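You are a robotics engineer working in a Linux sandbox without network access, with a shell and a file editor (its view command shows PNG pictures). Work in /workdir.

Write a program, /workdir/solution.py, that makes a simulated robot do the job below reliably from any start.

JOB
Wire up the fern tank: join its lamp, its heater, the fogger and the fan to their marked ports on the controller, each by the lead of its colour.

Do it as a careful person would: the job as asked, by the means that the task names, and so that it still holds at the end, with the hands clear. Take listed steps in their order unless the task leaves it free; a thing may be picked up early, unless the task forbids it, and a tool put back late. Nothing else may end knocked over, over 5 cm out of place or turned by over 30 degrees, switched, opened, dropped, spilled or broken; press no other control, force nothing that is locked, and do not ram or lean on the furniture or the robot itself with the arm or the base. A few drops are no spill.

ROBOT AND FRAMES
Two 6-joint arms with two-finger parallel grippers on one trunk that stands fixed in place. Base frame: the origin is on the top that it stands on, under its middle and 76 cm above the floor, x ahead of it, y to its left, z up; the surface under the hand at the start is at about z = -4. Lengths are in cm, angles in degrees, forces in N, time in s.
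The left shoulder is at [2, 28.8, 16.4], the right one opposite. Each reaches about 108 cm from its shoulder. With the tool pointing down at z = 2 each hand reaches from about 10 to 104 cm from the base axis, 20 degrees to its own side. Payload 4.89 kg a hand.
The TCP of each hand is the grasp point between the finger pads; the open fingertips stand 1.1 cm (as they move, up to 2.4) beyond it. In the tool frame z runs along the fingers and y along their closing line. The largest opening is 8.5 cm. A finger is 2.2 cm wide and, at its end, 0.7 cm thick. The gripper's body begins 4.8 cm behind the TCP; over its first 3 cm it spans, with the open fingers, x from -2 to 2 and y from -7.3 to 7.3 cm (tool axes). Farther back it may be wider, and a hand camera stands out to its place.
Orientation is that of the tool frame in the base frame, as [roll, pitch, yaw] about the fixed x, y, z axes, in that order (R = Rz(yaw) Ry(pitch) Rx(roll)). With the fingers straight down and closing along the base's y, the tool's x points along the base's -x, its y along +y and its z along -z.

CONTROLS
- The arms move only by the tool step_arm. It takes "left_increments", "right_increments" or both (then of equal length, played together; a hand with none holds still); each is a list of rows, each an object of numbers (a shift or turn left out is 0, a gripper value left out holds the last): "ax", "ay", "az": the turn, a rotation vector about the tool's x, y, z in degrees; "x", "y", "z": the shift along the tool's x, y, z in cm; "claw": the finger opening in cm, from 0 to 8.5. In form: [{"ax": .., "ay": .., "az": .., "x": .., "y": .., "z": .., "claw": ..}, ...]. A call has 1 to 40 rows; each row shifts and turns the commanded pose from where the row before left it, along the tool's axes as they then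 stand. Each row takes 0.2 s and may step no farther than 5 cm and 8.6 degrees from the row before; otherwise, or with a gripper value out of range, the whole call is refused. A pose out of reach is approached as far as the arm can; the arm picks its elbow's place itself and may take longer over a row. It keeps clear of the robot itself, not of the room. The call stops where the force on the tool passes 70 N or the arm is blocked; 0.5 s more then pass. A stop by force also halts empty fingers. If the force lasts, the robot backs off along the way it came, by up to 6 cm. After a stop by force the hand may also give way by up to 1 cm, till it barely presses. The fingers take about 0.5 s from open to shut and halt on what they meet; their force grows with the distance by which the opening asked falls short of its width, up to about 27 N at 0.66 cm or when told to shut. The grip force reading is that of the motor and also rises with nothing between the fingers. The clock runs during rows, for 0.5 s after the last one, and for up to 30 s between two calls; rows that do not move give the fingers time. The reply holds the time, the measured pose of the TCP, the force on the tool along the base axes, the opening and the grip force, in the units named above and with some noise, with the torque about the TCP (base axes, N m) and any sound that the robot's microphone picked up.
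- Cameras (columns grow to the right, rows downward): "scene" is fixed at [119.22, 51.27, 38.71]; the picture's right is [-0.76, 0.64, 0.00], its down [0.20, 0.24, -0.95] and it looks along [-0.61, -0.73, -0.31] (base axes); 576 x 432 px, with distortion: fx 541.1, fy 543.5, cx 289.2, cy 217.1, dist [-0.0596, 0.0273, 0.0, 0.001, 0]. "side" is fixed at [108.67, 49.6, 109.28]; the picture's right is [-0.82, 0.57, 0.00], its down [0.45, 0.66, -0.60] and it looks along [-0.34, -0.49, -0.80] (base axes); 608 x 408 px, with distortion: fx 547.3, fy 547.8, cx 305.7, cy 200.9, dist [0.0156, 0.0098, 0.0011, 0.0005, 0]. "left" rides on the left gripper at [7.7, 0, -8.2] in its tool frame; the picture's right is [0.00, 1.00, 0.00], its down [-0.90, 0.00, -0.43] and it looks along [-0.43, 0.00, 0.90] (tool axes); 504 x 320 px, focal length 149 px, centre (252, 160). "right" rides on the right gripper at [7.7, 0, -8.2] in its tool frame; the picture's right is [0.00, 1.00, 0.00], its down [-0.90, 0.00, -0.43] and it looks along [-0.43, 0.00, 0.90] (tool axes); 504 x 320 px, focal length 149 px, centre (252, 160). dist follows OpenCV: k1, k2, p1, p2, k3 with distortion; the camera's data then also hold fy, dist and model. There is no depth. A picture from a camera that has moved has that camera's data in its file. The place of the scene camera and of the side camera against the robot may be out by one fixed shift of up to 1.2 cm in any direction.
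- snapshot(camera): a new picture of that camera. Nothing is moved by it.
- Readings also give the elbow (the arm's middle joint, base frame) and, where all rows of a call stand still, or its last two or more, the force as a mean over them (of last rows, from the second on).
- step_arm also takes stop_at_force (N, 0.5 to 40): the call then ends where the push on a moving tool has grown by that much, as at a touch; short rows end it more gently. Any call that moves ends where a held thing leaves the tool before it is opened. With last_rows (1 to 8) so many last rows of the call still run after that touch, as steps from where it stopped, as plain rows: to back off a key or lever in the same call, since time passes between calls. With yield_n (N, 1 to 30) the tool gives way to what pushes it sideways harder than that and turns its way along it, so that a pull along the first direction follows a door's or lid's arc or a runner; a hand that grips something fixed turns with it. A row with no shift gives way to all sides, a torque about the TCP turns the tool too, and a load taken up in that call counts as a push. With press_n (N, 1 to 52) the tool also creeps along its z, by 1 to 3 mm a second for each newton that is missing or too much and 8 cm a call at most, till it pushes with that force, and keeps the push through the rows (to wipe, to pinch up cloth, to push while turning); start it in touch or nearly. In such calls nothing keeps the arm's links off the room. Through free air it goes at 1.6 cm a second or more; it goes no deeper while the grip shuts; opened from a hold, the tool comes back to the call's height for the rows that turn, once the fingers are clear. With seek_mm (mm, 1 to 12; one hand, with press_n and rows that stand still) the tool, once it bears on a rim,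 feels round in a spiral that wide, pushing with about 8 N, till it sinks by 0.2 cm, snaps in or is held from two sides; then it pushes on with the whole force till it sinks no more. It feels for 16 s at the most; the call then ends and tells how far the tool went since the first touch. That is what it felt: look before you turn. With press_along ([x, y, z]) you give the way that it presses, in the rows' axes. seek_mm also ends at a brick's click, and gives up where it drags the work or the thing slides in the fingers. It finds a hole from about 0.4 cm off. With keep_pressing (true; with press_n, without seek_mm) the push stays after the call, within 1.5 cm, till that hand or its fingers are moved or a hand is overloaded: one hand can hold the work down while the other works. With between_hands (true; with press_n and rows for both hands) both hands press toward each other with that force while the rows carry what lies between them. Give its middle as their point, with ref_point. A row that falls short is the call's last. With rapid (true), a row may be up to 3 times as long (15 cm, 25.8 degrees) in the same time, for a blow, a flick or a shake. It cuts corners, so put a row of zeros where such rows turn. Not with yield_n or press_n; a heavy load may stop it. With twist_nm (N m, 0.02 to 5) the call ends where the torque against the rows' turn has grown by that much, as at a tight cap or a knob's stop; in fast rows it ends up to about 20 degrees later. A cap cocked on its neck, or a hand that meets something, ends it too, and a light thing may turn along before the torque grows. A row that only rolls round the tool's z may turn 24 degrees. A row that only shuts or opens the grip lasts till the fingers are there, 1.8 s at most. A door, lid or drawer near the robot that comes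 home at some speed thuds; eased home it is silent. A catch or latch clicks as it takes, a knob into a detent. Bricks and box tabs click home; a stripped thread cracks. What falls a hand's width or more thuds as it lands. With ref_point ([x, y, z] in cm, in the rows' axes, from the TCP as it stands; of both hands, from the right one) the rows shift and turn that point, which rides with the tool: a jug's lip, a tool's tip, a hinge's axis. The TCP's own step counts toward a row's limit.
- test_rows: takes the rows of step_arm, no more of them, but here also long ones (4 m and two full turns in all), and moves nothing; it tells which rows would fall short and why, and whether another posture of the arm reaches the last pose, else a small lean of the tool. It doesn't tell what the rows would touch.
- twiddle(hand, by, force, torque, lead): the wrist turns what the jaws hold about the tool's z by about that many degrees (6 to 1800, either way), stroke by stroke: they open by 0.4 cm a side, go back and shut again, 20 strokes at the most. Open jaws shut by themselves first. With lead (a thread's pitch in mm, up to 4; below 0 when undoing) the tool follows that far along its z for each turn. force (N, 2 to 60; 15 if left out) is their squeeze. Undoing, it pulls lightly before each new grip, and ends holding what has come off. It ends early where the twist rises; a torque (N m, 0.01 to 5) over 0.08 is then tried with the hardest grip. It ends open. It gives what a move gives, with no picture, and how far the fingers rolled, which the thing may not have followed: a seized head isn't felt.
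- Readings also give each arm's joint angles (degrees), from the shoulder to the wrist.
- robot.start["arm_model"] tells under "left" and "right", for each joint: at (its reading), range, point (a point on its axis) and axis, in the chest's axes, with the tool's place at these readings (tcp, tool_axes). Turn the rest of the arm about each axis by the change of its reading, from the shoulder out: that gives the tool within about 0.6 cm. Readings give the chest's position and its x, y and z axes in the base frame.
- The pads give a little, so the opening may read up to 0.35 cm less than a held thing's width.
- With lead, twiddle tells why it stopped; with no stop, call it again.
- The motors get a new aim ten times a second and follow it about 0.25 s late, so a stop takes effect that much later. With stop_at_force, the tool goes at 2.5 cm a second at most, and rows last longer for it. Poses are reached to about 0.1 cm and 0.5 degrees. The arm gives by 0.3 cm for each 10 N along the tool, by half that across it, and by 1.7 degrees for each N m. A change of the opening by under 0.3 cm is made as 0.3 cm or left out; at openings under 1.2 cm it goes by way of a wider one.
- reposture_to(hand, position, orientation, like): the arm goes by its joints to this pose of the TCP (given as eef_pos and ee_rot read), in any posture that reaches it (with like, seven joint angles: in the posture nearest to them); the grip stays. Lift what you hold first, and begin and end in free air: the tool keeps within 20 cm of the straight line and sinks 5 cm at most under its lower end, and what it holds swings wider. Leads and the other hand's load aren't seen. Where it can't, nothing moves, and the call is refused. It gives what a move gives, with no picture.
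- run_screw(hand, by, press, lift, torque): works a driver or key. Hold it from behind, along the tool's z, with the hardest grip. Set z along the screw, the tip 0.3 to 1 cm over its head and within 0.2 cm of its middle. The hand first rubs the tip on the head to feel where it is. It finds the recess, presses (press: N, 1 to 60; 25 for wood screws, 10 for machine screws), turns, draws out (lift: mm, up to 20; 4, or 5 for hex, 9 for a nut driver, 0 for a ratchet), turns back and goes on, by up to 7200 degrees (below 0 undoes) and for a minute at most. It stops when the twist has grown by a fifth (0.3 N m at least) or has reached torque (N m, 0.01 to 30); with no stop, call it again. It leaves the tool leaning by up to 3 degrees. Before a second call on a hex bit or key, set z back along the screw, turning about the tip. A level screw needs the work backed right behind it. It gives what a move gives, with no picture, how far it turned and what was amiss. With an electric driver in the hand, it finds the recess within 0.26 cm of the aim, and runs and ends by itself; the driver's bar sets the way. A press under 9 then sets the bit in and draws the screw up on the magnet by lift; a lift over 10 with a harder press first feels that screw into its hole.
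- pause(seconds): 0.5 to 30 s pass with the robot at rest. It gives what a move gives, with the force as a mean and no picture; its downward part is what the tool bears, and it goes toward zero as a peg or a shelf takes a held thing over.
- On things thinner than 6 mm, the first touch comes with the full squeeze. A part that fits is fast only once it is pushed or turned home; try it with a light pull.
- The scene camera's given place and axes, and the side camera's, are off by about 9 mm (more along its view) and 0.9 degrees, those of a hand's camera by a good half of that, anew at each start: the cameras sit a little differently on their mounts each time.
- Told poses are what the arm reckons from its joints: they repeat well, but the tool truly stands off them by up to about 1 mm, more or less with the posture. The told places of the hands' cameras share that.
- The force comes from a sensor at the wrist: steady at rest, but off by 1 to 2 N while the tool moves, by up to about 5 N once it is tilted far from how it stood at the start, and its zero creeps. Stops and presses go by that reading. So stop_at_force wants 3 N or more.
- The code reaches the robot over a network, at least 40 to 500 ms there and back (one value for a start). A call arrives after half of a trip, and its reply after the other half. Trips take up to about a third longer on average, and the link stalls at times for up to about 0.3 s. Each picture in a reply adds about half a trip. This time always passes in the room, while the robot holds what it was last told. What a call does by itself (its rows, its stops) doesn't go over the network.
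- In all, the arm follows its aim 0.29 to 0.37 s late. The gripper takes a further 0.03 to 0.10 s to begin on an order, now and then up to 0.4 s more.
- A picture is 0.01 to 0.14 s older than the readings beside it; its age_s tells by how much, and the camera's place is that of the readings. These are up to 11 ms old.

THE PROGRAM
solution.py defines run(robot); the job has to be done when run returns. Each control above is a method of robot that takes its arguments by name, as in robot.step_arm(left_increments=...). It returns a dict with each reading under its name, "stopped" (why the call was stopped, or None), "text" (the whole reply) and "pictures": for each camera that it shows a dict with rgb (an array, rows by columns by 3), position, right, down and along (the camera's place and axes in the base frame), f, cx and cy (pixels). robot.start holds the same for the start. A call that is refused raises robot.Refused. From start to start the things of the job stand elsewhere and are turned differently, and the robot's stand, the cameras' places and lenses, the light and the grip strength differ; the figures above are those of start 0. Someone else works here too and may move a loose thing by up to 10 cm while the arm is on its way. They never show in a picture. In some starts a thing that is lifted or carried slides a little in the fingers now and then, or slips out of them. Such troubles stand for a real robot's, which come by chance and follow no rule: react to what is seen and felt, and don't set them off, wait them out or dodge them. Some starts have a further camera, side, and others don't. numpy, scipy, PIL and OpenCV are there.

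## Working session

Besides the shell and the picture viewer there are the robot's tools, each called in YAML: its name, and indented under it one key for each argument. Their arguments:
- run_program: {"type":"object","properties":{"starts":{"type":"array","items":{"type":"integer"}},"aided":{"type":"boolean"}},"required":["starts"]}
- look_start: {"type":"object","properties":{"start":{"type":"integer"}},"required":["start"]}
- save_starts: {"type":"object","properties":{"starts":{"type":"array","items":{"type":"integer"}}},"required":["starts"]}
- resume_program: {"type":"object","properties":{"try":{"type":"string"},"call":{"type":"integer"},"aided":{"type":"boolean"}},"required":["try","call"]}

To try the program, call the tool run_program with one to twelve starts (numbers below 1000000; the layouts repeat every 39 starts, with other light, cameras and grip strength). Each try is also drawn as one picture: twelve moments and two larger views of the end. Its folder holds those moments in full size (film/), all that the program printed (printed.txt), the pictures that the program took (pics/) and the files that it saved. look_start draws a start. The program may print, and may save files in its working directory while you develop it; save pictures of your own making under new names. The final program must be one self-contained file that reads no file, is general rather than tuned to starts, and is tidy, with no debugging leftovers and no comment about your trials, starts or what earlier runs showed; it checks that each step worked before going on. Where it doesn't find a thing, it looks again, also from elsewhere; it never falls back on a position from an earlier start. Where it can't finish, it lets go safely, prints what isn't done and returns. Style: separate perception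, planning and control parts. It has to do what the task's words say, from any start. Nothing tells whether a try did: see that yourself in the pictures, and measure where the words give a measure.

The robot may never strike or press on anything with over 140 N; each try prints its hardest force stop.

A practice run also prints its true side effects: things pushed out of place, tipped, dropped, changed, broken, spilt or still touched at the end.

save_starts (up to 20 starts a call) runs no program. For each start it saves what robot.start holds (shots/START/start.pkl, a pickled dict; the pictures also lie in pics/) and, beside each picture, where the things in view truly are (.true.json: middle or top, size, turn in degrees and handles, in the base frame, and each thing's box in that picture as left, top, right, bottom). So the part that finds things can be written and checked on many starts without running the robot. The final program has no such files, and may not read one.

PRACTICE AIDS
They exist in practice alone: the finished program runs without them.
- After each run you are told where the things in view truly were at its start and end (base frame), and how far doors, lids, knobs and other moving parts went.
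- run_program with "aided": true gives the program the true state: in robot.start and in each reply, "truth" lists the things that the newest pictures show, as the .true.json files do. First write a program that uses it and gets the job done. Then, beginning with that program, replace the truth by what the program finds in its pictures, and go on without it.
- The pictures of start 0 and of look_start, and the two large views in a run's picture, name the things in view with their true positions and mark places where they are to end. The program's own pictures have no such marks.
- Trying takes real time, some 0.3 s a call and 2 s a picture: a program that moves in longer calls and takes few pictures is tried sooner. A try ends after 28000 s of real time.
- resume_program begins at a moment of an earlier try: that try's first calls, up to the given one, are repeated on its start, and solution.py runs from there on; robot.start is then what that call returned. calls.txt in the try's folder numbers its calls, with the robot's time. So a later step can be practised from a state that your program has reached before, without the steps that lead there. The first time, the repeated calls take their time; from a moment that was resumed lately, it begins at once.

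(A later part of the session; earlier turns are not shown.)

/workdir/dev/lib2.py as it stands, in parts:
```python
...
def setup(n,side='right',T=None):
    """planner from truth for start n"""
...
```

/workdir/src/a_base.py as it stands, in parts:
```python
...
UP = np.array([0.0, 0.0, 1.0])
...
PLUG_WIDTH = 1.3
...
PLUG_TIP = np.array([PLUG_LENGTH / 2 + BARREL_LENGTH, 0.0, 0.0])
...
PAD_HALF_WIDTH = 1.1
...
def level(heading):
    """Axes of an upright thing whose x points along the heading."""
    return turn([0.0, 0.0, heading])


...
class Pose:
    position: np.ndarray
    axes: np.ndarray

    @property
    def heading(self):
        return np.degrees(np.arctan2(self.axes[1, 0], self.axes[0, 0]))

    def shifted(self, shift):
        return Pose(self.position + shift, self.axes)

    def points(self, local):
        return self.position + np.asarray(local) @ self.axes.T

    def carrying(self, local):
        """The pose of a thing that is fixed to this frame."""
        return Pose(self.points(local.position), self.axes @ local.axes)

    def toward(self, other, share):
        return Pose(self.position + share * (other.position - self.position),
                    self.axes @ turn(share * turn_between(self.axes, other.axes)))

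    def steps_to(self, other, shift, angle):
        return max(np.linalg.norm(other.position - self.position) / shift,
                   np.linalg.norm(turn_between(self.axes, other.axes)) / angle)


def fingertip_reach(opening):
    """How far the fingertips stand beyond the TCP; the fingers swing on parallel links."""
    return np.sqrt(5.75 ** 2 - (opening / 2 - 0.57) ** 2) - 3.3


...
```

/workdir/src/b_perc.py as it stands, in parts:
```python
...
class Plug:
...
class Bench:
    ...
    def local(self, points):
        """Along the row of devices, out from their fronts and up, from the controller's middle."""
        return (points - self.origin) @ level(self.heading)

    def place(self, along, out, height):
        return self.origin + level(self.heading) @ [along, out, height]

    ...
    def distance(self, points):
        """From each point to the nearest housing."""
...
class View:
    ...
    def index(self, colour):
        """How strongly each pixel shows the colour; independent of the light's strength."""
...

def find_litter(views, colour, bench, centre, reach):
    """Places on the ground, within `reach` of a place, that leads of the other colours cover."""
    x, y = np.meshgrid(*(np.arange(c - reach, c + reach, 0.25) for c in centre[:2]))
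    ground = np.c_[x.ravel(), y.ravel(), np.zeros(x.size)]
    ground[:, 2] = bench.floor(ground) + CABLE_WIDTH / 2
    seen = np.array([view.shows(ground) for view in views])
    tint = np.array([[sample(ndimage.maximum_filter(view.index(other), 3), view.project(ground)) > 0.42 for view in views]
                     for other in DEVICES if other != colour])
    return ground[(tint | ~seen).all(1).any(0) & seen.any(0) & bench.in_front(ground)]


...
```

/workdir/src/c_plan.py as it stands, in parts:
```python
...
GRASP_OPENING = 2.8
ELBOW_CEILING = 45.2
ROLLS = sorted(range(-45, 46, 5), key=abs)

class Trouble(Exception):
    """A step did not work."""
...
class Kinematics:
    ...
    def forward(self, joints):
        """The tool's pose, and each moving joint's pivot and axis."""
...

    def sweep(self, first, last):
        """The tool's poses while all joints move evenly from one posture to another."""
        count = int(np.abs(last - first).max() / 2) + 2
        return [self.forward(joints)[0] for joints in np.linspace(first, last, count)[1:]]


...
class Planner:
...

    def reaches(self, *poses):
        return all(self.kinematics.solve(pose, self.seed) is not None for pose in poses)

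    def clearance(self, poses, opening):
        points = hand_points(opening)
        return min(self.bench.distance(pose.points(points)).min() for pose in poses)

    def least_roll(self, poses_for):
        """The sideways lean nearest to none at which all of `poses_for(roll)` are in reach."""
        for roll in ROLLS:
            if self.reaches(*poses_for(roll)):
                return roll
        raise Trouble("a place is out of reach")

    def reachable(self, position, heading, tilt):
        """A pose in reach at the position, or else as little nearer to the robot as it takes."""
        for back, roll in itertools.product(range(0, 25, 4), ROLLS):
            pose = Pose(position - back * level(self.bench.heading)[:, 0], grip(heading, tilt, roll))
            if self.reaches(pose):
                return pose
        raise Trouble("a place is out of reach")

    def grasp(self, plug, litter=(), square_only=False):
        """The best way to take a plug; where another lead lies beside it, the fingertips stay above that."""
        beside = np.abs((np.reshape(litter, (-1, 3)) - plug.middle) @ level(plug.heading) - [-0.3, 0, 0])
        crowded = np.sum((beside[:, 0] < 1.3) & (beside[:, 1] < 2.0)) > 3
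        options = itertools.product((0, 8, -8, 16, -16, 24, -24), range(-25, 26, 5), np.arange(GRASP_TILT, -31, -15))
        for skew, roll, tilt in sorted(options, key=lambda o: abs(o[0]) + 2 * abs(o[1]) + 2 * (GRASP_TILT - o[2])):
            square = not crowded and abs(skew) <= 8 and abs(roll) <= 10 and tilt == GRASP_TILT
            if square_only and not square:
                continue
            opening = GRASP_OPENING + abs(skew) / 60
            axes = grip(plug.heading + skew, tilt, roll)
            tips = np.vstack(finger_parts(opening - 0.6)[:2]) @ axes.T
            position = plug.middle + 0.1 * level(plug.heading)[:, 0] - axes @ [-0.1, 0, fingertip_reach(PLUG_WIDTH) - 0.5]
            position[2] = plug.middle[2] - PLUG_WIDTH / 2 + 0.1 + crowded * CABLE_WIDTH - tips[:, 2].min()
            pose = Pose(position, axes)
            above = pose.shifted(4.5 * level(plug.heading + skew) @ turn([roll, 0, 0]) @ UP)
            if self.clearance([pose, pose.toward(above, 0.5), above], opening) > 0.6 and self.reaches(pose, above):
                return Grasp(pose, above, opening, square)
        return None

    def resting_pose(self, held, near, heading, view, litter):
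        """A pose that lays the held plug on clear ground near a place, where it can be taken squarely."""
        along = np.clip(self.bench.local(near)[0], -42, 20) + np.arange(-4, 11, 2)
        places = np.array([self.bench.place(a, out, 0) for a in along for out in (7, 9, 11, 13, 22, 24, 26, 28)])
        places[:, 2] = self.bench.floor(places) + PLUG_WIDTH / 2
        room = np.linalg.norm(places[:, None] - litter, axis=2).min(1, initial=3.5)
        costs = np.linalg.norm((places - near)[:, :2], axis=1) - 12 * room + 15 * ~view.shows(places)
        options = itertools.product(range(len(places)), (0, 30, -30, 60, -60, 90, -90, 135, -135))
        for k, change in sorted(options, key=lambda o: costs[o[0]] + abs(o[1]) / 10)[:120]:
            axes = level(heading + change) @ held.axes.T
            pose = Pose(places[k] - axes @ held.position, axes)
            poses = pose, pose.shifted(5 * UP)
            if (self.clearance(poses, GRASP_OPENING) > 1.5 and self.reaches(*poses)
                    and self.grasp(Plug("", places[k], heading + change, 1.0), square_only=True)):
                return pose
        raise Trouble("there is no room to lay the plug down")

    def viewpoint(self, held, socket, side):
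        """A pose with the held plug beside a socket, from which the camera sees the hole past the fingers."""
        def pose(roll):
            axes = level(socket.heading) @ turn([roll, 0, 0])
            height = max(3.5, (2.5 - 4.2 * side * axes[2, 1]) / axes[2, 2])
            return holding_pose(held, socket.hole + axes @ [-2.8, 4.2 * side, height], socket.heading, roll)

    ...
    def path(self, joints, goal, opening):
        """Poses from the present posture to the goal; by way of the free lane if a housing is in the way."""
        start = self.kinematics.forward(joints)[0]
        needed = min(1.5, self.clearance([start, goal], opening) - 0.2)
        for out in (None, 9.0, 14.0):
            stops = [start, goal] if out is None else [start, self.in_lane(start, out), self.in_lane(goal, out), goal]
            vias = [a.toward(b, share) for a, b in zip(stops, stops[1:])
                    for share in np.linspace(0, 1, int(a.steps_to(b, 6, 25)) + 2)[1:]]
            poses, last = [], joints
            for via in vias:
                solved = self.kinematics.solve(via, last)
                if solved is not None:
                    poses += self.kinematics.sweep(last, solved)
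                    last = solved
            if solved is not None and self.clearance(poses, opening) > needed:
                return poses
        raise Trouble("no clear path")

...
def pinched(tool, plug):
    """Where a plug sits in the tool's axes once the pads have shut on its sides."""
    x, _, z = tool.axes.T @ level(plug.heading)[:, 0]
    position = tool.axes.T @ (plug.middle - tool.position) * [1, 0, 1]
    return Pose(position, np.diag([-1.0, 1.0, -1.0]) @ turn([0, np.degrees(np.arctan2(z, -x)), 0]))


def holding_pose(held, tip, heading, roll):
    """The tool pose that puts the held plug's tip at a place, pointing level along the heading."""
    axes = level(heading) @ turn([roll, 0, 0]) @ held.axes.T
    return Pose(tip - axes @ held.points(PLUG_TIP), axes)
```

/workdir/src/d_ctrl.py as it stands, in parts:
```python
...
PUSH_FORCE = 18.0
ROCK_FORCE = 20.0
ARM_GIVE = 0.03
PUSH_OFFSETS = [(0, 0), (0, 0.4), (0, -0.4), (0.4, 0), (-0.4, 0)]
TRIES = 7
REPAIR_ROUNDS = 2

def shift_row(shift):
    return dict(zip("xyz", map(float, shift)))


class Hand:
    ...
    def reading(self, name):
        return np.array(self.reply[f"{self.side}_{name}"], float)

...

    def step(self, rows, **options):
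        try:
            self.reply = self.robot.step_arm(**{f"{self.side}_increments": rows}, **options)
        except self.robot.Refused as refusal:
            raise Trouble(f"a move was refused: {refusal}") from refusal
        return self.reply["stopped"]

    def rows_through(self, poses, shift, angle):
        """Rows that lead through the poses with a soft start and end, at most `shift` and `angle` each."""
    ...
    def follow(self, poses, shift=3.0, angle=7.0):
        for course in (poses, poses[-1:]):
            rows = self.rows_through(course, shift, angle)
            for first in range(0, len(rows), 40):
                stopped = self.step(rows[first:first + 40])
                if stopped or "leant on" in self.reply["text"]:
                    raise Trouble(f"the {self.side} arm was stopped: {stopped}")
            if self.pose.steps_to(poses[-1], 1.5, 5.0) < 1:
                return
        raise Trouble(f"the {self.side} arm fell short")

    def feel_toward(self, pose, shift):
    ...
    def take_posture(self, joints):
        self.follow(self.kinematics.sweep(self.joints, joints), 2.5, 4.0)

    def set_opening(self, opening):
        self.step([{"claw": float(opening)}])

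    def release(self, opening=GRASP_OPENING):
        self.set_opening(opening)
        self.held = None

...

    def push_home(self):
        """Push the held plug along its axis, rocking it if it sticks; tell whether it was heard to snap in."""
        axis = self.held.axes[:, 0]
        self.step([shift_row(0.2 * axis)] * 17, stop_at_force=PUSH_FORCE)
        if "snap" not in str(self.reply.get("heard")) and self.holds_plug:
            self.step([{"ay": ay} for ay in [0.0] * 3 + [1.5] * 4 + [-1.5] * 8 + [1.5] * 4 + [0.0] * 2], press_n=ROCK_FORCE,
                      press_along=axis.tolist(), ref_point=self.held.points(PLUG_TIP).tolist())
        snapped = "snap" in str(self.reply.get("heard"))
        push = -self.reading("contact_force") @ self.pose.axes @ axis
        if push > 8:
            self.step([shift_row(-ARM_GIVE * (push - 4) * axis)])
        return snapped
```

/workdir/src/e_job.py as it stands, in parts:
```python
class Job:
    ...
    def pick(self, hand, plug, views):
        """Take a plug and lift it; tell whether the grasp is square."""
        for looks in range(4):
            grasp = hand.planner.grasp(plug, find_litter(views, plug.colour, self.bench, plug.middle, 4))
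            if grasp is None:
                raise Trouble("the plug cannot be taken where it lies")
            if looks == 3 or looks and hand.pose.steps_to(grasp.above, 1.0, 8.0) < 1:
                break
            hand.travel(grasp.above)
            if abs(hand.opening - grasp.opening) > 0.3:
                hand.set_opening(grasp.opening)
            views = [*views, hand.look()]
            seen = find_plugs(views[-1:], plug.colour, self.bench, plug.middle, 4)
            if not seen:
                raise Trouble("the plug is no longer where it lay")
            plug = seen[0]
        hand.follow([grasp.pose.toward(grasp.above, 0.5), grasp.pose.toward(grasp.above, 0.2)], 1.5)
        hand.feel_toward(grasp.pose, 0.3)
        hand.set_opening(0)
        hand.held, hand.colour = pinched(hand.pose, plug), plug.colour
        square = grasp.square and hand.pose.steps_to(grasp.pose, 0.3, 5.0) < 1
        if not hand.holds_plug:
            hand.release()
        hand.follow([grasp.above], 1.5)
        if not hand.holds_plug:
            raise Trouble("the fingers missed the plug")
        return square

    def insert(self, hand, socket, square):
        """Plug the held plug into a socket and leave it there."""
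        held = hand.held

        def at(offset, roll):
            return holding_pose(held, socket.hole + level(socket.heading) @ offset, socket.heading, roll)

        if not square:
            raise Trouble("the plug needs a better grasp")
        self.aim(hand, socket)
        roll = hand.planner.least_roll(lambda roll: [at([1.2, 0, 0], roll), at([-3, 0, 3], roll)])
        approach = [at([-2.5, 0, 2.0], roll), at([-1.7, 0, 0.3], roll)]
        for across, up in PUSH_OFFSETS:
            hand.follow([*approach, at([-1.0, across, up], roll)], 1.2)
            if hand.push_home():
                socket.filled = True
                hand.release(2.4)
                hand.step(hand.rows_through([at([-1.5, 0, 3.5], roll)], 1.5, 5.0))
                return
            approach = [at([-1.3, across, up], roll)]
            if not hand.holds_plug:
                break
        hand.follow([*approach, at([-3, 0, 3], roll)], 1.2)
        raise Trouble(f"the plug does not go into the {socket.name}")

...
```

```bash
cd /workdir && cp -r src old/src_028 && cat dev/cov.py && python - <<'E'
import re
def sub(f,a,b,n=1):
    s=open(f).read();assert s.count(a)>=1,(f,a);assert n!=1 or s.count(a)==1,(f,a,s.count(a));open(f,'w').write(s.replace(a,b))
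P='src/c_plan.py';C='src/d_ctrl.py';J='src/e_job.py';B='src/b_perc.py';A='src/a_base.py'
sub(P,'ELBOW_CEILING = 45.2\n','GRASP_SETBACK = 0.25\nELBOW_CEILING = 45.2\nFOREARM_RADIUS = 6.3\n')
sub(P,'position = plug.middle + 0.1 * level(plug.heading)[:, 0] - axes @ [-0.1, 0, fingertip_reach(PLUG_WIDTH) - 0.5]',
 'pinch = plug.middle - GRASP_SETBACK * level(plug.heading)[:, 0]\n            position = pinch - axes @ [-0.1, 0, fingertip_reach(PLUG_WIDTH) - 0.5]')
sub(P,'''    def sweep(self, first, last):
        """The tool's poses while all joints move evenly from one posture to another."""
        count = int(np.abs(last - first).max() / 2) + 2
        return [self.forward(joints)[0] for joints in np.linspace(first, last, count)[1:]]
''','''    def poses(self, postures):
        return [self.forward(joints)[0] for joints in postures]


def sweep(first, last):
    """The postures on the way while all joints move evenly from one posture to another."""
    return list(np.linspace(first, last, int(np.abs(last - first).max() / 2) + 2)[1:])
''')
sub(P,'''    def reaches(self, *poses):
        return all(self.kinematics.solve(pose, self.seed) is not None for pose in poses)
''','''    def forearm_gap(self, postures):
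        """How near the forearm's far end comes to a housing."""
        ends = np.array([self.kinematics.forward(joints)[1][3] for joints in postures])
        return self.bench.distance(ends).min() - FOREARM_RADIUS

    def solve(self, pose, near):
        joints = self.kinematics.solve(pose, near)
        return joints if joints is not None and self.forearm_gap([joints]) > 0.6 else None

    def reaches(self, *poses):
        return all(self.solve(pose, self.seed) is not None for pose in poses)
''')
sub(P,'''            poses, last = [], joints
            for via in vias:
                solved = self.kinematics.solve(via, last)
                if solved is not None:
                    poses += self.kinematics.sweep(last, solved)
                    last = solved
            if solved is not None and self.clearance(poses, opening) > needed:
                return poses
''','''            postures = [joints]
            for via in vias:
                solved = self.solve(via, postures[-1])
                if solved is not None:
                    postures += sweep(postures[-1], solved)
            poses = self.kinematics.poses(postures[1:])
            if (solved is not None and self.clearance(poses, opening) > needed
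                    and self.forearm_gap(postures) > min(0.3, self.forearm_gap([joints]) - 0.1)):
                return poses
''')
sub(P,'along = np.clip(self.bench.local(near)[0], -42, 20) + np.arange(-4, 11, 2)','along = np.clip(self.bench.local(near)[0], -42, 14) + np.arange(-4, 11, 2)')
sub(C,'self.follow(self.kinematics.sweep(self.joints, joints), 2.5, 4.0)','self.follow(self.kinematics.poses(sweep(self.joints, joints)), 2.5, 4.0)')
sub(C,'''        for course in (poses, poses[-1:]):
            rows = self.rows_through(course, shift, angle)
            for first in range(0, len(rows), 40):
                stopped = self.step(rows[first:first + 40])
                if stopped or "leant on" in self.reply["text"]:
                    raise Trouble(f"the {self.side} arm was stopped: {stopped}")
            if self.pose.steps_to(poses[-1], 1.5, 5.0) < 1:
                return
        raise Trouble(f"the {self.side} arm fell short")
''','''        way = [self.pose, *poses]
        for course in (poses, poses[-1:]):
            rows = self.rows_through(course, shift, angle)
            for first in range(0, len(rows), 40):
                stopped = self.step(rows[first:first + 40])
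                if "leant on" in self.reply["text"]:
                    self.back_off(way)
                    raise Trouble(f"the {self.side} arm met something")
                if stopped:
                    raise Trouble(f"the {self.side} arm {stopped}")
            if self.pose.steps_to(poses[-1], 1.5, 5.0) < 1:
                return
        raise Trouble(f"the {self.side} arm fell short")

    def back_off(self, way):
        """Go back a little along the way that the hand came."""
        gaps = np.array([self.pose.steps_to(pose, 4.0, 12.0) for pose in way])
        k = max((k for k in range(gaps.argmin()) if gaps[k] > 1), default=0)
        self.move(self.pose.toward(way[k], 1 / max(gaps[k], 1)))

    def move(self, pose):
        """A short, slow move whose end need not be exact."""
        self.step(self.rows_through([pose], 1.5, 5.0))
''')
s=open(C).read();i=s.index('    def push_home(self):')
s=s[:i]+'''    def depth(self, socket, point):
        """How far a point of the tool stands beyond a socket's face."""
        return (self.pose.points(point) - socket.hole) @ level(socket.heading)[:, 0]

    def push(self, socket):
        """Push the held plug along its axis, only so far that a device cannot be tipped over."""
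        count = max(1, round((PUSH_DEPTH - self.depth(socket, self.held.points(PLUG_TIP))) / 0.2))
        self.step([shift_row(0.2 * self.held.axes[:, 0])] * count, stop_at_force=PUSH_FORCE)

    def rock(self):
        """Press the held plug on while swinging it up and down about its tip."""
        swings = [0.0] * 3 + [1.5] * 4 + [-1.5] * 8 + [1.5] * 4 + [0.0] * 2
        self.step([{"ay": swing} for swing in swings], press_n=ROCK_FORCE, press_along=self.held.axes[:, 0].tolist(),
                  ref_point=self.held.points(PLUG_TIP).tolist())

    def grip_farther_back(self, distance):
        """Shift the fingers back along a plug that stands in its socket."""
        shift = distance * self.held.axes[:, 0]
        self.set_opening(PLUG_WIDTH + 0.6)
        self.step([shift_row(-shift / 2)] * 2)
        self.set_opening(0)

    def push_home(self, socket):
        """Push the held plug into a socket, with a second go if it sticks; tell whether it was heard to snap in."""
        self.push(socket)
        if not self.heard_snap and self.holds_plug:
            if self.depth(socket, [-PAD_HALF_WIDTH, 0, fingertip_reach(PLUG_WIDTH)]) > -0.2:
                self.grip_farther_back(0.7)
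                self.push(socket)
            elif socket.hole[2] > TIPPING_HEIGHT:
                self.push(socket)
            else:
                self.rock()
        snapped = self.heard_snap
        axis = self.held.axes[:, 0]
        force = -self.reading("contact_force") @ self.pose.axes @ axis
        if force > 8:
            self.step([shift_row(-ARM_GIVE * (force - 4) * axis)])
        return snapped
'''
open(C,'w').write(s)
sub(C,'''    def step(self, rows''','''    @property
    def heard_snap(self):
        return "snap" in str(self.reply.get("heard"))

    def step(self, rows''')
sub(C,'ARM_GIVE = 0.03\n','ARM_GIVE = 0.03\nPUSH_DEPTH = 2.5\nTIPPING_HEIGHT = 8.0\n')
sub(J,'if hand.push_home():','if hand.push_home(socket):')
sub(J,'hand.step(hand.rows_through([at([-1.5, 0, 3.5], roll)], 1.5, 5.0))','hand.move(at([-1.5, 0, 3.5], roll))')
sub(J,'''        hand.release()
        hand.follow([hand.pose.shifted(4 * UP)], 1.5)
        return plug.position''','''        hand.release()
        hand.move(hand.pose.shifted(4 * UP))
        return plug.position''')
sub(J,'            plug = seen[0]\n','            plug = blend_fits(seen[0], plug)\n')
sub(B,'def find_litter(','''def blend_fits(close, earlier):
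    """A picture from behind tells a plug's place along its axis poorly; an earlier fit that agrees helps."""
    axis, gap = level(close.heading)[:, 0], earlier.middle - close.middle
    if np.linalg.norm(gap) < 0.9:
        close.middle = close.middle + 0.7 * (gap @ axis) * axis
    return close


def find_litter(''')
E
grep -n "GRASP_SETBACK" -A3 src/c_plan.py | tail -5; grep -n "beside" src/c_plan.py
```

```text
exec(open('/workdir/dev/lib2.py').read())
for r in [d.split('/')[-1] for a in sys.argv[1:] for d in sorted(glob.glob('/workdir/runs/'+a+'*'))]:
    S,T=loadrun(r);H=true_holes(T);ax=level(T['controller']['yaw']-270)[:,0];V=[mk(e['pic'],e['mount'],e['w']) for e in S if e['tag']=='inspect']
    print(r,len(V),{c[0]+k[0]:[int(np.linalg.norm(h-v.position)) for v in V if v.shows(h) and np.linalg.norm(h-v.position)<32 and (h-v.position)@ax>.45*np.linalg.norm(h-v.position)] for (c,k),h in H.items()})
--
168:            pinch = plug.middle - GRASP_SETBACK * level(plug.heading)[:, 0]
169-            position = pinch - axes @ [-0.1, 0, fingertip_reach(PLUG_WIDTH) - 0.5]
170-            position[2] = plug.middle[2] - PLUG_WIDTH / 2 + 0.1 + crowded * CABLE_WIDTH - tips[:, 2].min()
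171-            pose = Pose(position, axes)
157:        """The best way to take a plug; where another lead lies beside it, the fingertips stay above that."""
158:        beside = np.abs((np.reshape(litter, (-1, 3)) - plug.middle) @ level(plug.heading) - [-0.3, 0, 0])
159:        crowded = np.sum((beside[:, 0] < 1.3) & (beside[:, 1] < 2.0)) > 3
195:        """A pose with the held plug beside a socket, from which the camera sees the hole past the fingers."""
```

```bash
cd /workdir && sed -i 's/@ level(plug.heading) - \[-0.3, 0, 0\])/@ level(plug.heading) + [0.6, 0, 0])/' src/c_plan.py && ls shots | tr '\n' ' ' && cat > dev/t.py <<'E'
exec(open('/workdir/dev/lib2.py').read())
import os
for n in sorted(map(int,os.listdir('/workdir/shots'))):
    try: P,B=setup(n)
    except Exception as e: print(n,'no',e);continue
    s=f'{n} {B.origin[:2].round(0)} {B.heading:.0f}'
    for c,out in(('red',14.7),('yellow',7.8)):
        pl=Plug(c,B.place(20.3,out,-2.35),B.heading,1);g=P.grasp(pl);held=pinched(g.pose,pl);so=B.inlets[c]
        j=P.solve(g.pose,P.seed);s+=f' | {c} sq {g.square} gap {P.forearm_gap([j]):.1f}'
        at=lambda o,r:holding_pose(held,so.hole+level(so.heading)@o,so.heading,r)
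        r=P.least_roll(lambda r:[at([1.2,0,0],r),at([-3,0,3],r)])
        gaps=[P.forearm_gap([P.kinematics.solve(at(o,r),P.seed)]) for o in([1.2,0,0],[-1,0,0])]
        s+=f' roll {r} gap {min(gaps):.1f}'
        j=P.solve(g.above,P.seed)
        if c=='yellow': p=P.reachable(g.above.position+15*UP,B.heading,30);P.path(j,p,1.3);j=P.solve(p,j)
        for side in(1,-1):
            v=P.viewpoint(held,so,side);P.path(j,v,1.3);j=P.solve(v,j);s+=f' {P.forearm_gap([j]):.1f}'
    print(s)
E
python dev/t.py
```

```text
0 1 10 11 12 13 14 15 16 17 18 19 2 21 22 23 24 25 26 27 28 29 3 30 31 32 33 34 35 36 37 38 4 47 5 6 7 9 0 [ 76. -21.] 0 | red sq True gap 4.2 roll 15 gap 2.6 4.8 6.9 | yellow sq True gap 5.2 roll 20 gap 12.6 15.0 18.1
1 [ 77. -23.] -2 | red sq True gap 4.1 roll 20 gap 3.4 4.7 7.2 | yellow sq True gap 5.2 roll 25 gap 12.2 15.0 17.8
2 [ 77. -22.] 1 | red sq True gap 4.5 roll 15 gap 2.8 5.0 7.0 | yellow sq True gap 5.2 roll 25 gap 12.2 15.1 18.2
3 [ 71. -22.] 1 | red sq True gap 4.3 roll 5 gap 1.5 4.5 6.8 | yellow sq True gap 5.2 roll 10 gap 13.6 16.2 19.3
4 [ 76. -22.] 0 | red sq True gap 4.3 roll 15 gap 2.6 4.4 6.9 | yellow sq True gap 5.2 roll 20 gap 12.6 15.0 18.1
5 [ 76. -21.] -2 | red sq True gap 3.7 roll 20 gap 3.1 4.5 6.9 | yellow sq True gap 4.8 roll 25 gap 12.1 15.0 17.7
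6 [ 77. -22.] -1 | red sq True gap 4.2 roll 20 gap 3.5 4.8 6.9 | yellow sq True gap 5.2 roll 25 gap 12.2 15.0 17.8
7 [ 77. -22.] 1 | red sq True gap 4.5 roll 20 gap 3.8 5.0 7.0 | yellow sq True gap 5.2 roll 25 gap 12.2 15.1 17.9
9 [ 77. -21.] 0 | red sq True gap 4.2 roll 20 gap 3.5 4.8 7.3 | yellow sq True gap 5.2 roll 25 gap 12.2 15.0 17.8
10 [ 76. -22.] -3 | red sq True gap 3.6 roll 15 gap 2.2 4.5 6.6 | yellow sq True gap 4.7 roll 25 gap 12.1 15.0 17.7
11 [ 76. -22.] -3 | red sq True gap 3.6 roll 20 gap 3.1 4.5 6.6 | yellow sq True gap 4.8 roll 25 gap 12.1 15.0 17.7
12 [ 71. -27.] 1 | red sq True gap 5.2 roll 0 gap 1.6 4.5 7.0 | yellow sq True gap 5.1 roll 5 gap 14.1 16.7 19.3
13 [ 71. -26.] -1 | red sq True gap 4.5 roll 0 gap 1.6 4.5 6.8 | yellow sq True gap 5.2 roll 5 gap 14.2 16.8 19.3
14 [ 77. -22.] -1 | red sq True gap 4.1 roll 20 gap 3.4 4.8 7.2 | yellow sq True gap 5.2 roll 25 gap 12.2 15.0 17.8
15 [ 71. -22.] -3 | red sq True gap 3.4 roll 5 gap 1.4 4.2 6.6 | yellow sq True gap 4.6 roll 15 gap 13.2 16.3 18.7
16 no list index out of range
17 [ 77. -22.] -2 | red sq True gap 4.0 roll 20 gap 3.3 4.7 7.1 | yellow sq True gap 5.1 roll 25 gap 12.1 15.0 17.8
18 [ 77. -22.] 1 | red sq True gap 4.7 roll 15 gap 2.9 5.0 7.1 | yellow sq True gap 5.2 roll 25 gap 12.3 15.1 18.2
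19 [ 73. -21.] -2 | red sq True gap 3.7 roll 10 gap 1.7 4.2 6.7 | yellow sq True gap 4.8 roll 20 gap 12.6 15.6 18.1
21 [ 77. -22.] -1 | red sq True gap 4.1 roll 20 gap 3.4 4.7 6.8 | yellow sq True gap 5.2 roll 25 gap 12.2 15.0 17.8
22 [ 77. -22.] -3 | red sq True gap 3.7 roll 20 gap 3.1 4.6 7.0 | yellow sq True gap 4.9 roll 25 gap 12.1 15.0 17.7
23 [ 77. -21.] -3 | red sq True gap 3.6 roll 20 gap 3.1 5.2 6.9 | yellow sq True gap 4.7 roll 30 gap 11.6 14.4 17.7
24 [ 76. -21.] -1 | red sq True gap 4.0 roll 15 gap 2.4 4.7 6.8 | yellow sq True gap 5.1 roll 25 gap 12.1 15.0 18.1
25 [ 78. -22.] -4 | red sq True gap 3.5 roll 20 gap 2.9 5.1 6.8 | yellow sq True gap 4.6 roll 30 gap 11.6 14.4 17.7
26 [ 71. -27.] 0 | red sq True gap 4.9 roll 0 gap 1.5 4.5 6.9 | yellow sq True gap 5.1 roll 5 gap 14.1 16.7 19.3
27 [ 71. -22.] -3 | red sq True gap 3.5 roll 5 gap 1.4 4.2 6.6 | yellow sq True gap 4.7 roll 10 gap 13.7 16.3 18.7
28 [ 72. -21.] -3 | red sq True gap 3.4 roll 10 gap 1.6 4.2 6.6 | yellow sq True gap 4.6 roll 15 gap 13.2 16.3 18.7
29 [ 73. -21.] -2 | red sq True gap 3.6 roll 10 gap 1.7 4.2 6.7 | yellow sq True gap 4.7 roll 15 gap 13.1 15.6 18.7
30 [ 76. -22.] 0 | red sq True gap 4.3 roll 15 gap 2.6 4.4 6.9 | yellow sq True gap 5.2 roll 20 gap 12.6 15.6 18.1
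31 [ 76. -22.] 0 | red sq True gap 4.3 roll 15 gap 2.6 4.4 6.9 | yellow sq True gap 5.2 roll 20 gap 12.6 15.6 18.1
32 [ 76. -22.] 0 | red sq True gap 4.3 roll 15 gap 2.7 4.4 6.9 | yellow sq True gap 5.2 roll 20 gap 12.6 15.6 18.1
33 [ 76. -22.] 0 | red sq True gap 4.3 roll 15 gap 2.7 4.4 6.9 | yellow sq True gap 5.2 roll 20 gap 12.6 15.6 18.1
34 [ 76. -22.] 0 | red sq True gap 4.3 roll 15 gap 2.7 4.4 6.9 | yellow sq True gap 5.2 roll 20 gap 12.6 15.6 18.1
35 [ 76. -22.] 0 | red sq True gap 4.3 roll 15 gap 2.7 4.4 6.9 | yellow sq True gap 5.2 roll 20 gap 12.6 15.6 18.1
36 [ 76. -22.] 0 | red sq True gap 4.3 roll 15 gap 2.7 4.4 6.9 | yellow sq True gap 5.2 roll 20 gap 12.6 15.6 18.1
37 [ 76. -22.] 0 | red sq True gap 4.3 roll 15 gap 2.7 4.4 6.9 | yellow sq True gap 5.2 roll 20 gap 12.6 15.6 18.2
38 [ 76. -22.] 0 | red sq True gap 4.3 roll 15 gap 2.7 4.4 6.9 | yellow sq True gap 5.2 roll 20 gap 12.6 15.6 18.1
47 [ 76. -22.] -3 | red sq True gap 3.7 roll 15 gap 2.3 4.6 6.7 | yellow sq True gap 4.9 roll 25 gap 12.1 15.0 17.7
```

```bash
cd /workdir && dev/mk
```

```text
(no output)
```

run_program:
  starts: [7,30,33,35,37,38]
  aided: true

```text
start 7: the program ran to its end; ended at 422 s after 242 calls; force stops 0; side effects: none; picture: runs/030_start7/film.png
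truly, at the start (base frame, cm): blue lead middle [66.9, -17.7, -2.7]; blue barrel plug middle [92.9, -17.4, -2.3], turned 62.0 degrees; blue barrel plug middle [40.8, -18.0, -2.3], turned -69.0 degrees; yellow lead middle [70.9, -14.2, -2.7]; yellow barrel plug middle [96.9, -13.9, -2.3], turned 76.0 degrees; yellow barrel plug middle [44.8, -14.6, -2.3], turned -65.0 degrees; green lead middle [66.8, -10.8, -2.7]; green barrel plug middle [92.9, -10.6, -2.3], turned 84.0 degrees; green barrel plug middle [40.7, -11.2, -2.3], turned -60.0 degrees; red lead middle [70.7, -7.4, -2.7]; red barrel plug middle [96.8, -7.1, -2.3], turned 84.0 degrees; red barrel plug middle [44.7, -7.8, -2.3], turned -41.0 degrees; fogger middle [49.2, -26.7, 6.0], turned 178.0 degrees; airing fan middle [36.5, -27.3, 3.9], turned -179.0 degrees; climate set board middle [68.9, -18.9, -1.2], turned -179.0 degrees; controller middle [77.0, -26.8, 0.5], turned -179.0 degrees
truly, at the end (base frame, cm): blue lead middle [64.0, -8.7, -1.6]; blue barrel plug middle [79.2, -20.4, 0.4], turned -179.0 degrees; blue barrel plug middle [49.3, -20.6, 0.0], turned 179.0 degrees; yellow lead middle [90.3, -8.0, 3.0]; yellow barrel plug middle [93.9, -20.1, 13.4], turned -1.0 degrees; yellow barrel plug middle [83.7, -20.2, 0.4], turned 170.0 degrees; green lead middle [53.7, -9.9, -1.8]; green barrel plug middle [70.2, -20.5, 0.4], turned -149.0 degrees; green barrel plug middle [36.4, -20.9, 0.0], turned 103.0 degrees; red lead middle [82.7, -7.3, -1.8]; red barrel plug middle [93.9, -20.1, -0.4], turned -1.0 degrees; red barrel plug middle [74.7, -20.3, 0.4], turned 107.0 degrees; fern tank middle [99.5, -26.5, 6.5], turned -179.0 degrees; dial middle [125.0, -41.0, 16.8], turned to 0.0 degrees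 (shut 0.0, open 355.0); kitchen timer middle [125.0, -41.0, 13.7], turned -180.0 degrees; yellow t-shirt middle [92.9, -46.0, -0.8], its own corners (two of the hem, then the upper outer ends) [[92.5, -38.1, -3.9], [93.3, -45.3, -3.9], [83.1, -50.9, -3.9], [100.6, -40.5, -3.9]], the middle of its top edge [90.7, -54.4, -3.5], 20% lying open
truly, parts that move: kitchen scale tare button slides from 0 (shut) to 2 (open) mm: -0 at the start, -0 to -0 on the way, -0 at the end; dial turns from 0 (shut) to 355 (open) degrees: 0 at the start, 0 to 0 on the way, 0 at the end
All four leads are plugged in at both ends.
end 421.6 s 242 calls; filled 8

start 30: the program ran to its end; ended at 444 s after 260 calls; force stops 0; side effects: none; picture: runs/030_start30/film.png
truly, at the start (base frame, cm): blue lead middle [65.5, -18.0, -2.7]; blue barrel plug middle [91.6, -18.0, -2.3], turned -18.0 degrees; blue barrel plug middle [39.4, -18.0, -2.3], turned -44.0 degrees; yellow lead middle [69.5, -14.5, -2.7]; yellow barrel plug middle [95.6, -14.6, -2.3], turned 30.0 degrees; yellow barrel plug middle [43.4, -14.6, -2.3], turned -18.0 degrees; green lead middle [65.5, -11.2, -2.7]; green barrel plug middle [91.6, -11.2, -2.3], turned 56.0 degrees; green barrel plug middle [39.4, -11.2, -2.3], turned 42.0 degrees; red lead middle [69.5, -7.8, -2.7]; red barrel plug middle [95.6, -7.8, -2.3], turned 76.0 degrees; red barrel plug middle [43.4, -7.8, -2.3], turned 40.0 degrees; fogger middle [47.7, -26.9, 6.0], turned 178.0 degrees; airing fan middle [35.0, -27.2, 3.9], turned -180.0 degrees; climate set board middle [67.5, -19.2, -1.2], turned -180.0 degrees; controller middle [75.5, -27.2, 0.5], turned -180.0 degrees
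truly, at the end (base frame, cm): blue lead middle [62.8, -9.0, -1.6]; blue barrel plug middle [77.8, -20.8, 0.4], turned 180.0 degrees; blue barrel plug middle [47.9, -20.7, 0.0], turned 179.0 degrees; yellow lead middle [88.5, -8.6, 2.9]; yellow barrel plug middle [92.5, -20.8, 13.4], turned -3.0 degrees; yellow barrel plug middle [82.3, -20.8, 0.4], turned 177.0 degrees; green lead middle [52.2, -10.1, -1.8]; green barrel plug middle [68.8, -20.8, 0.4], turned -164.0 degrees; green barrel plug middle [35.0, -20.8, 0.0], turned 95.0 degrees; red lead middle [81.3, -7.9, -1.8]; red barrel plug middle [92.5, -20.8, -0.4], turned -2.0 degrees; red barrel plug middle [73.3, -20.8, 0.4], turned 150.0 degrees; fern tank middle [98.0, -27.2, 6.5], turned 180.0 degrees; dial middle [125.0, -41.0, 16.8], turned to 0.0 degrees (shut 0.0, open 355.0); kitchen timer middle [125.0, -41.0, 13.7], turned -180.0 degrees; yellow t-shirt middle [92.9, -46.0, -0.8], its own corners (two of the hem, then the upper outer ends) [[92.5, -38.1, -3.9], [93.3, -45.3, -3.9], [83.1, -50.9, -3.9], [100.6, -40.5, -3.9]], the middle of its top edge [90.7, -54.4, -3.5], 20% lying open
truly, parts that move: kitchen scale tare button slides from 0 (shut) to 2 (open) mm: -0 at the start, -0 to -0 on the way, -0 at the end; dial turns from 0 (shut) to 355 (open) degrees: 0 at the start, 0 to 0 on the way, 0 at the end
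Taking the yellow lead again: the plug needs a better grasp.
 SLID #188 lay_down 0.1,-0.1,-0.0,3.2
 ! #209 insert  row 12 (left hand): the force on the tool changed by as much 
 ! #210 insert snap  
All four leads are plugged in at both ends.
end 443.7 s 260 calls; filled 8

start 33: the program ran to its end; ended at 487 s after 260 calls; force stops 0; side effects: none; picture: runs/030_start33/film.png
truly, at the start (base frame, cm): blue lead middle [65.5, -18.0, -2.7]; blue barrel plug middle [91.6, -18.0, -2.3], turned 43.0 degrees; blue barrel plug middle [39.4, -18.0, -2.3], turned -64.0 degrees; yellow lead middle [69.5, -14.5, -2.7]; yellow barrel plug middle [95.6, -14.6, -2.3], turned 62.0 degrees; yellow barrel plug middle [43.4, -14.6, -2.3], turned -57.0 degrees; green lead middle [65.5, -11.2, -2.7]; green barrel plug middle [91.6, -11.2, -2.3], turned 73.0 degrees; green barrel plug middle [39.4, -11.2, -2.3], turned -42.0 degrees; red lead middle [69.5, -7.8, -2.7]; red barrel plug middle [95.6, -7.8, -2.3], turned 80.0 degrees; red barrel plug middle [43.4, -7.8, -2.3], turned -22.0 degrees; fogger middle [47.7, -26.9, 6.0], turned 178.0 degrees; airing fan middle [35.0, -27.2, 3.9], turned -180.0 degrees; climate set board middle [67.5, -19.2, -1.2], turned -180.0 degrees; controller middle [75.5, -27.2, 0.5], turned -180.0 degrees
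truly, at the end (base frame, cm): blue lead middle [63.0, -8.9, -1.6]; blue barrel plug middle [77.8, -20.8, 0.4], turned 180.0 degrees; blue barrel plug middle [48.0, -20.7, 0.0], turned 178.0 degrees; yellow lead middle [89.1, -8.6, 3.0]; yellow barrel plug middle [92.5, -20.8, 13.4], turned -2.0 degrees; yellow barrel plug middle [82.3, -20.8, 0.4], turned 173.0 degrees; green lead middle [52.1, -10.1, -1.9]; green barrel plug middle [68.8, -20.8, 0.4], turned -30.0 degrees; green barrel plug middle [35.0, -20.8, -0.1], turned 89.0 degrees; red lead middle [81.4, -7.9, -1.8]; red barrel plug middle [92.5, -20.6, -0.4], turned -1.0 degrees; red barrel plug middle [73.3, -20.8, 0.4], turned 54.0 degrees; fern tank middle [98.0, -27.2, 6.5], turned 180.0 degrees; dial middle [125.0, -41.0, 16.8], turned to 0.0 degrees (shut 0.0, open 355.0); kitchen timer middle [125.0, -41.0, 13.7], turned -180.0 degrees; yellow t-shirt middle [92.9, -46.0, -0.8], its own corners (two of the hem, then the upper outer ends) [[92.5, -38.1, -3.9], [93.3, -45.3, -3.9], [83.1, -50.9, -3.9], [100.6, -40.5, -3.9]], the middle of its top edge [90.7, -54.4, -3.5], 20% lying open
truly, parts that move: dial turns from 0 (shut) to 355 (open) degrees: 0 at the start, 0 to 0 on the way, 0 at the end
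Taking the yellow lead again: the plug needs a better grasp.
 SLID #188 lay_down 0.2,-0.1,0.0,4.7
 ! #209 insert  row 11 (left hand): the force on the tool changed by as much 
 ! #210 insert snap  
All four leads are plugged in at both ends.
end 486.7 s 260 calls; filled 8

start 35: the program ran to its end; ended at 480 s after 267 calls; force stops 0; side effects: none; picture: runs/030_start35/film.png
truly, at the start (base frame, cm): blue lead middle [65.5, -18.0, -2.7]; blue barrel plug middle [91.6, -18.0, -2.3], turned 77.0 degrees; blue barrel plug middle [39.4, -18.0, -2.3], turned -77.0 degrees; yellow lead middle [69.5, -14.5, -2.7]; yellow barrel plug middle [95.6, -14.6, -2.3], turned 79.0 degrees; yellow barrel plug middle [43.4, -14.6, -2.3], turned -77.0 degrees; green lead middle [65.5, -11.1, -2.7]; green barrel plug middle [91.6, -11.2, -2.3], turned 84.0 degrees; green barrel plug middle [39.4, -11.2, -2.3], turned -79.0 degrees; red lead middle [69.5, -7.8, -2.7]; red barrel plug middle [95.6, -7.8, -2.3], turned 84.0 degrees; red barrel plug middle [43.4, -7.8, -2.3], turned -72.0 degrees; airing fan middle [35.0, -27.2, 3.9], turned -180.0 degrees; fogger middle [47.5, -27.2, 6.0], turned -180.0 degrees; climate set board middle [67.5, -19.2, -1.2], turned -180.0 degrees
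truly, at the end (base frame, cm): blue lead middle [62.4, -9.1, -1.5]; blue barrel plug middle [77.8, -20.8, 0.4], turned -180.0 degrees; blue barrel plug middle [47.5, -20.8, 0.0], turned 180.0 degrees; yellow lead middle [88.7, -8.6, 3.0]; yellow barrel plug middle [92.5, -20.7, 13.4], turned -1.0 degrees; yellow barrel plug middle [82.2, -20.8, 0.4], turned 176.0 degrees; green lead middle [52.1, -10.1, -1.7]; green barrel plug middle [68.8, -20.8, 0.4], turned -134.0 degrees; green barrel plug middle [35.0, -20.8, 0.0], turned -42.0 degrees; red lead middle [81.3, -7.9, -1.8]; red barrel plug middle [92.5, -20.7, -0.4], turned -1.0 degrees; red barrel plug middle [73.3, -20.8, 0.4], turned 58.0 degrees; fern tank middle [98.0, -27.2, 6.5], turned -180.0 degrees; dial middle [125.0, -41.0, 16.8], turned to 0.0 degrees (shut 0.0, open 355.0); kitchen timer middle [125.0, -41.0, 13.7], turned -180.0 degrees; yellow t-shirt middle [93.0, -46.0, -0.8], its own corners (two of the hem, then the upper outer ends) [[92.5, -38.1, -3.9], [93.3, -45.3, -3.9], [83.1, -50.9, -3.9], [100.6, -40.5, -3.9]], the middle of its top edge [90.7, -54.3, -3.5], 20% lying open
truly, parts that move: dial turns from 0 (shut) to 355 (open) degrees: 0 at the start, 0 to 0 on the way, 0 at the end
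Taking the yellow lead again: the plug needs a better grasp.
All four leads are plugged in at both ends.
end 479.4 s 267 calls; filled 8

start 37: the program ran to its end; ended at 462 s after 261 calls; force stops 0; side effects: none; picture: runs/030_start37/film.png
truly, at the start (base frame, cm): blue lead middle [65.5, -18.0, -2.7]; blue barrel plug middle [91.6, -18.0, -2.3], turned 42.0 degrees; blue barrel plug middle [39.4, -18.0, -2.3], turned -64.0 degrees; yellow lead middle [69.5, -14.5, -2.7]; yellow barrel plug middle [95.6, -14.6, -2.3], turned 61.0 degrees; yellow barrel plug middle [43.4, -14.6, -2.3], turned -57.0 degrees; green lead middle [65.5, -11.2, -2.7]; green barrel plug middle [91.6, -11.2, -2.3], turned 73.0 degrees; green barrel plug middle [39.4, -11.2, -2.3], turned -42.0 degrees; red lead middle [69.5, -7.8, -2.7]; red barrel plug middle [95.6, -7.8, -2.3], turned 80.0 degrees; red barrel plug middle [43.4, -7.8, -2.3], turned -21.0 degrees; fogger middle [47.7, -26.9, 6.0], turned 178.0 degrees; airing fan middle [35.0, -27.2, 3.9], turned -180.0 degrees; climate set board middle [67.5, -19.2, -1.2], turned -180.0 degrees; controller middle [75.5, -27.2, 0.5], turned -180.0 degrees
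truly, at the end (base frame, cm): blue lead middle [62.9, -9.0, -1.5]; blue barrel plug middle [77.7, -20.8, 0.4], turned -180.0 degrees; blue barrel plug middle [47.9, -20.7, 0.0], turned 178.0 degrees; yellow lead middle [88.8, -8.6, 2.9]; yellow barrel plug middle [92.5, -20.8, 13.4], turned -2.0 degrees; yellow barrel plug middle [82.2, -20.8, 0.4], turned 176.0 degrees; green lead middle [52.2, -10.1, -1.7]; green barrel plug middle [68.7, -20.8, 0.4], turned -105.0 degrees; green barrel plug middle [35.0, -20.8, 0.0], turned -5.0 degrees; red lead middle [81.3, -7.9, -1.8]; red barrel plug middle [92.5, -20.8, -0.4], turned -1.0 degrees; red barrel plug middle [73.2, -20.8, 0.4], turned 76.0 degrees; fern tank middle [98.0, -27.3, 6.5], turned 180.0 degrees; dial middle [125.0, -41.0, 16.8], turned to 0.0 degrees (shut 0.0, open 355.0); kitchen timer middle [125.0, -41.0, 13.7], turned -180.0 degrees; yellow t-shirt middle [92.9, -46.0, -0.8], its own corners (two of the hem, then the upper outer ends) [[92.5, -38.1, -3.9], [93.3, -45.3, -3.9], [83.1, -50.9, -3.9], [100.6, -40.5, -3.9]], the middle of its top edge [90.7, -54.4, -3.5], 20% lying open
truly, parts that move: kitchen scale tare button slides from 0 (shut) to 2 (open) mm: -0 at the start, -0 to -0 on the way, -0 at the end; dial turns from 0 (shut) to 355 (open) degrees: 0 at the start, 0 to 0 on the way, 0 at the end
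 ! #77 insert  row 7 (right hand): the force on the tool changed by as much 
Taking the yellow lead again: the plug needs a better grasp.
 ! #99 lay_down  row 7 (left hand): the force on the tool changed by as much  
 SLID #111 pick -0.1,-0.0,0.4,-0.4
 ! #136 insert  row 8 (left hand): the force on the tool changed by as much  
 ! #137 insert snap  
 SLID #191 lay_down 0.2,-0.0,0.0,3.4
All four leads are plugged in at both ends.
end 462.2 s 261 calls; filled 8

start 38: the program ran to its end; ended at 427 s after 262 calls; force stops 0; side effects: none; picture: runs/030_start38/film.png
truly, at the start (base frame, cm): blue lead middle [65.5, -18.0, -2.7]; blue barrel plug middle [91.6, -18.0, -2.3], turned 41.0 degrees; blue barrel plug middle [39.4, -18.0, -2.3], turned -64.0 degrees; yellow lead middle [69.5, -14.5, -2.7]; yellow barrel plug middle [95.6, -14.6, -2.3], turned 61.0 degrees; yellow barrel plug middle [43.4, -14.6, -2.3], turned -57.0 degrees; green lead middle [65.5, -11.2, -2.7]; green barrel plug middle [91.6, -11.2, -2.3], turned 73.0 degrees; green barrel plug middle [39.4, -11.2, -2.3], turned -41.0 degrees; red lead middle [69.5, -7.8, -2.7]; red barrel plug middle [95.6, -7.8, -2.3], turned 80.0 degrees; red barrel plug middle [43.4, -7.8, -2.3], turned -21.0 degrees; fogger middle [47.7, -26.8, 6.0], turned 178.0 degrees; airing fan middle [35.0, -27.2, 3.9], turned -180.0 degrees; climate set board middle [67.5, -19.2, -1.2], turned -180.0 degrees; controller middle [75.5, -27.2, 0.5], turned -180.0 degrees
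truly, at the end (base frame, cm): blue lead middle [62.8, -8.9, -1.6]; blue barrel plug middle [77.8, -20.8, 0.4], turned -180.0 degrees; blue barrel plug middle [48.0, -20.6, 0.0], turned 178.0 degrees; yellow lead middle [89.2, -8.6, 3.0]; yellow barrel plug middle [92.5, -20.8, 13.4], turned -1.0 degrees; yellow barrel plug middle [82.3, -20.7, 0.4], turned 167.0 degrees; green lead middle [52.0, -10.1, -1.8]; green barrel plug middle [68.8, -20.8, 0.4], turned -129.0 degrees; green barrel plug middle [35.0, -20.8, 0.0], turned 125.0 degrees; red lead middle [81.4, -7.9, -1.8]; red barrel plug middle [92.5, -20.8, -0.4], turned -2.0 degrees; red barrel plug middle [73.3, -20.8, 0.4], turned 23.0 degrees; fern tank middle [98.0, -27.2, 6.5], turned -180.0 degrees; dial middle [125.0, -41.0, 16.8], turned to 0.0 degrees (shut 0.0, open 355.0); kitchen timer middle [125.0, -41.0, 13.7], turned -180.0 degrees; yellow t-shirt middle [92.9, -46.0, -0.8], its own corners (two of the hem, then the upper outer ends) [[92.5, -38.1, -3.9], [93.3, -45.3, -3.9], [83.1, -50.9, -3.9], [100.6, -40.5, -3.9]], the middle of its top edge [90.7, -54.4, -3.5], 20% lying open
truly, parts that move: dial turns from 0 (shut) to 355 (open) degrees: 0 at the start, 0 to 0 on the way, 0 at the end
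Taking the yellow lead again: the plug needs a better grasp.
 SLID #190 lay_down 0.4,-0.1,-0.1,3.4
 ! #249 insert  row 7 (left hand): the force on the tool changed by as much  
 ! #250 insert snap  
All four leads are plugged in at both ends.
end 427.4 s 262 calls; filled 8
```

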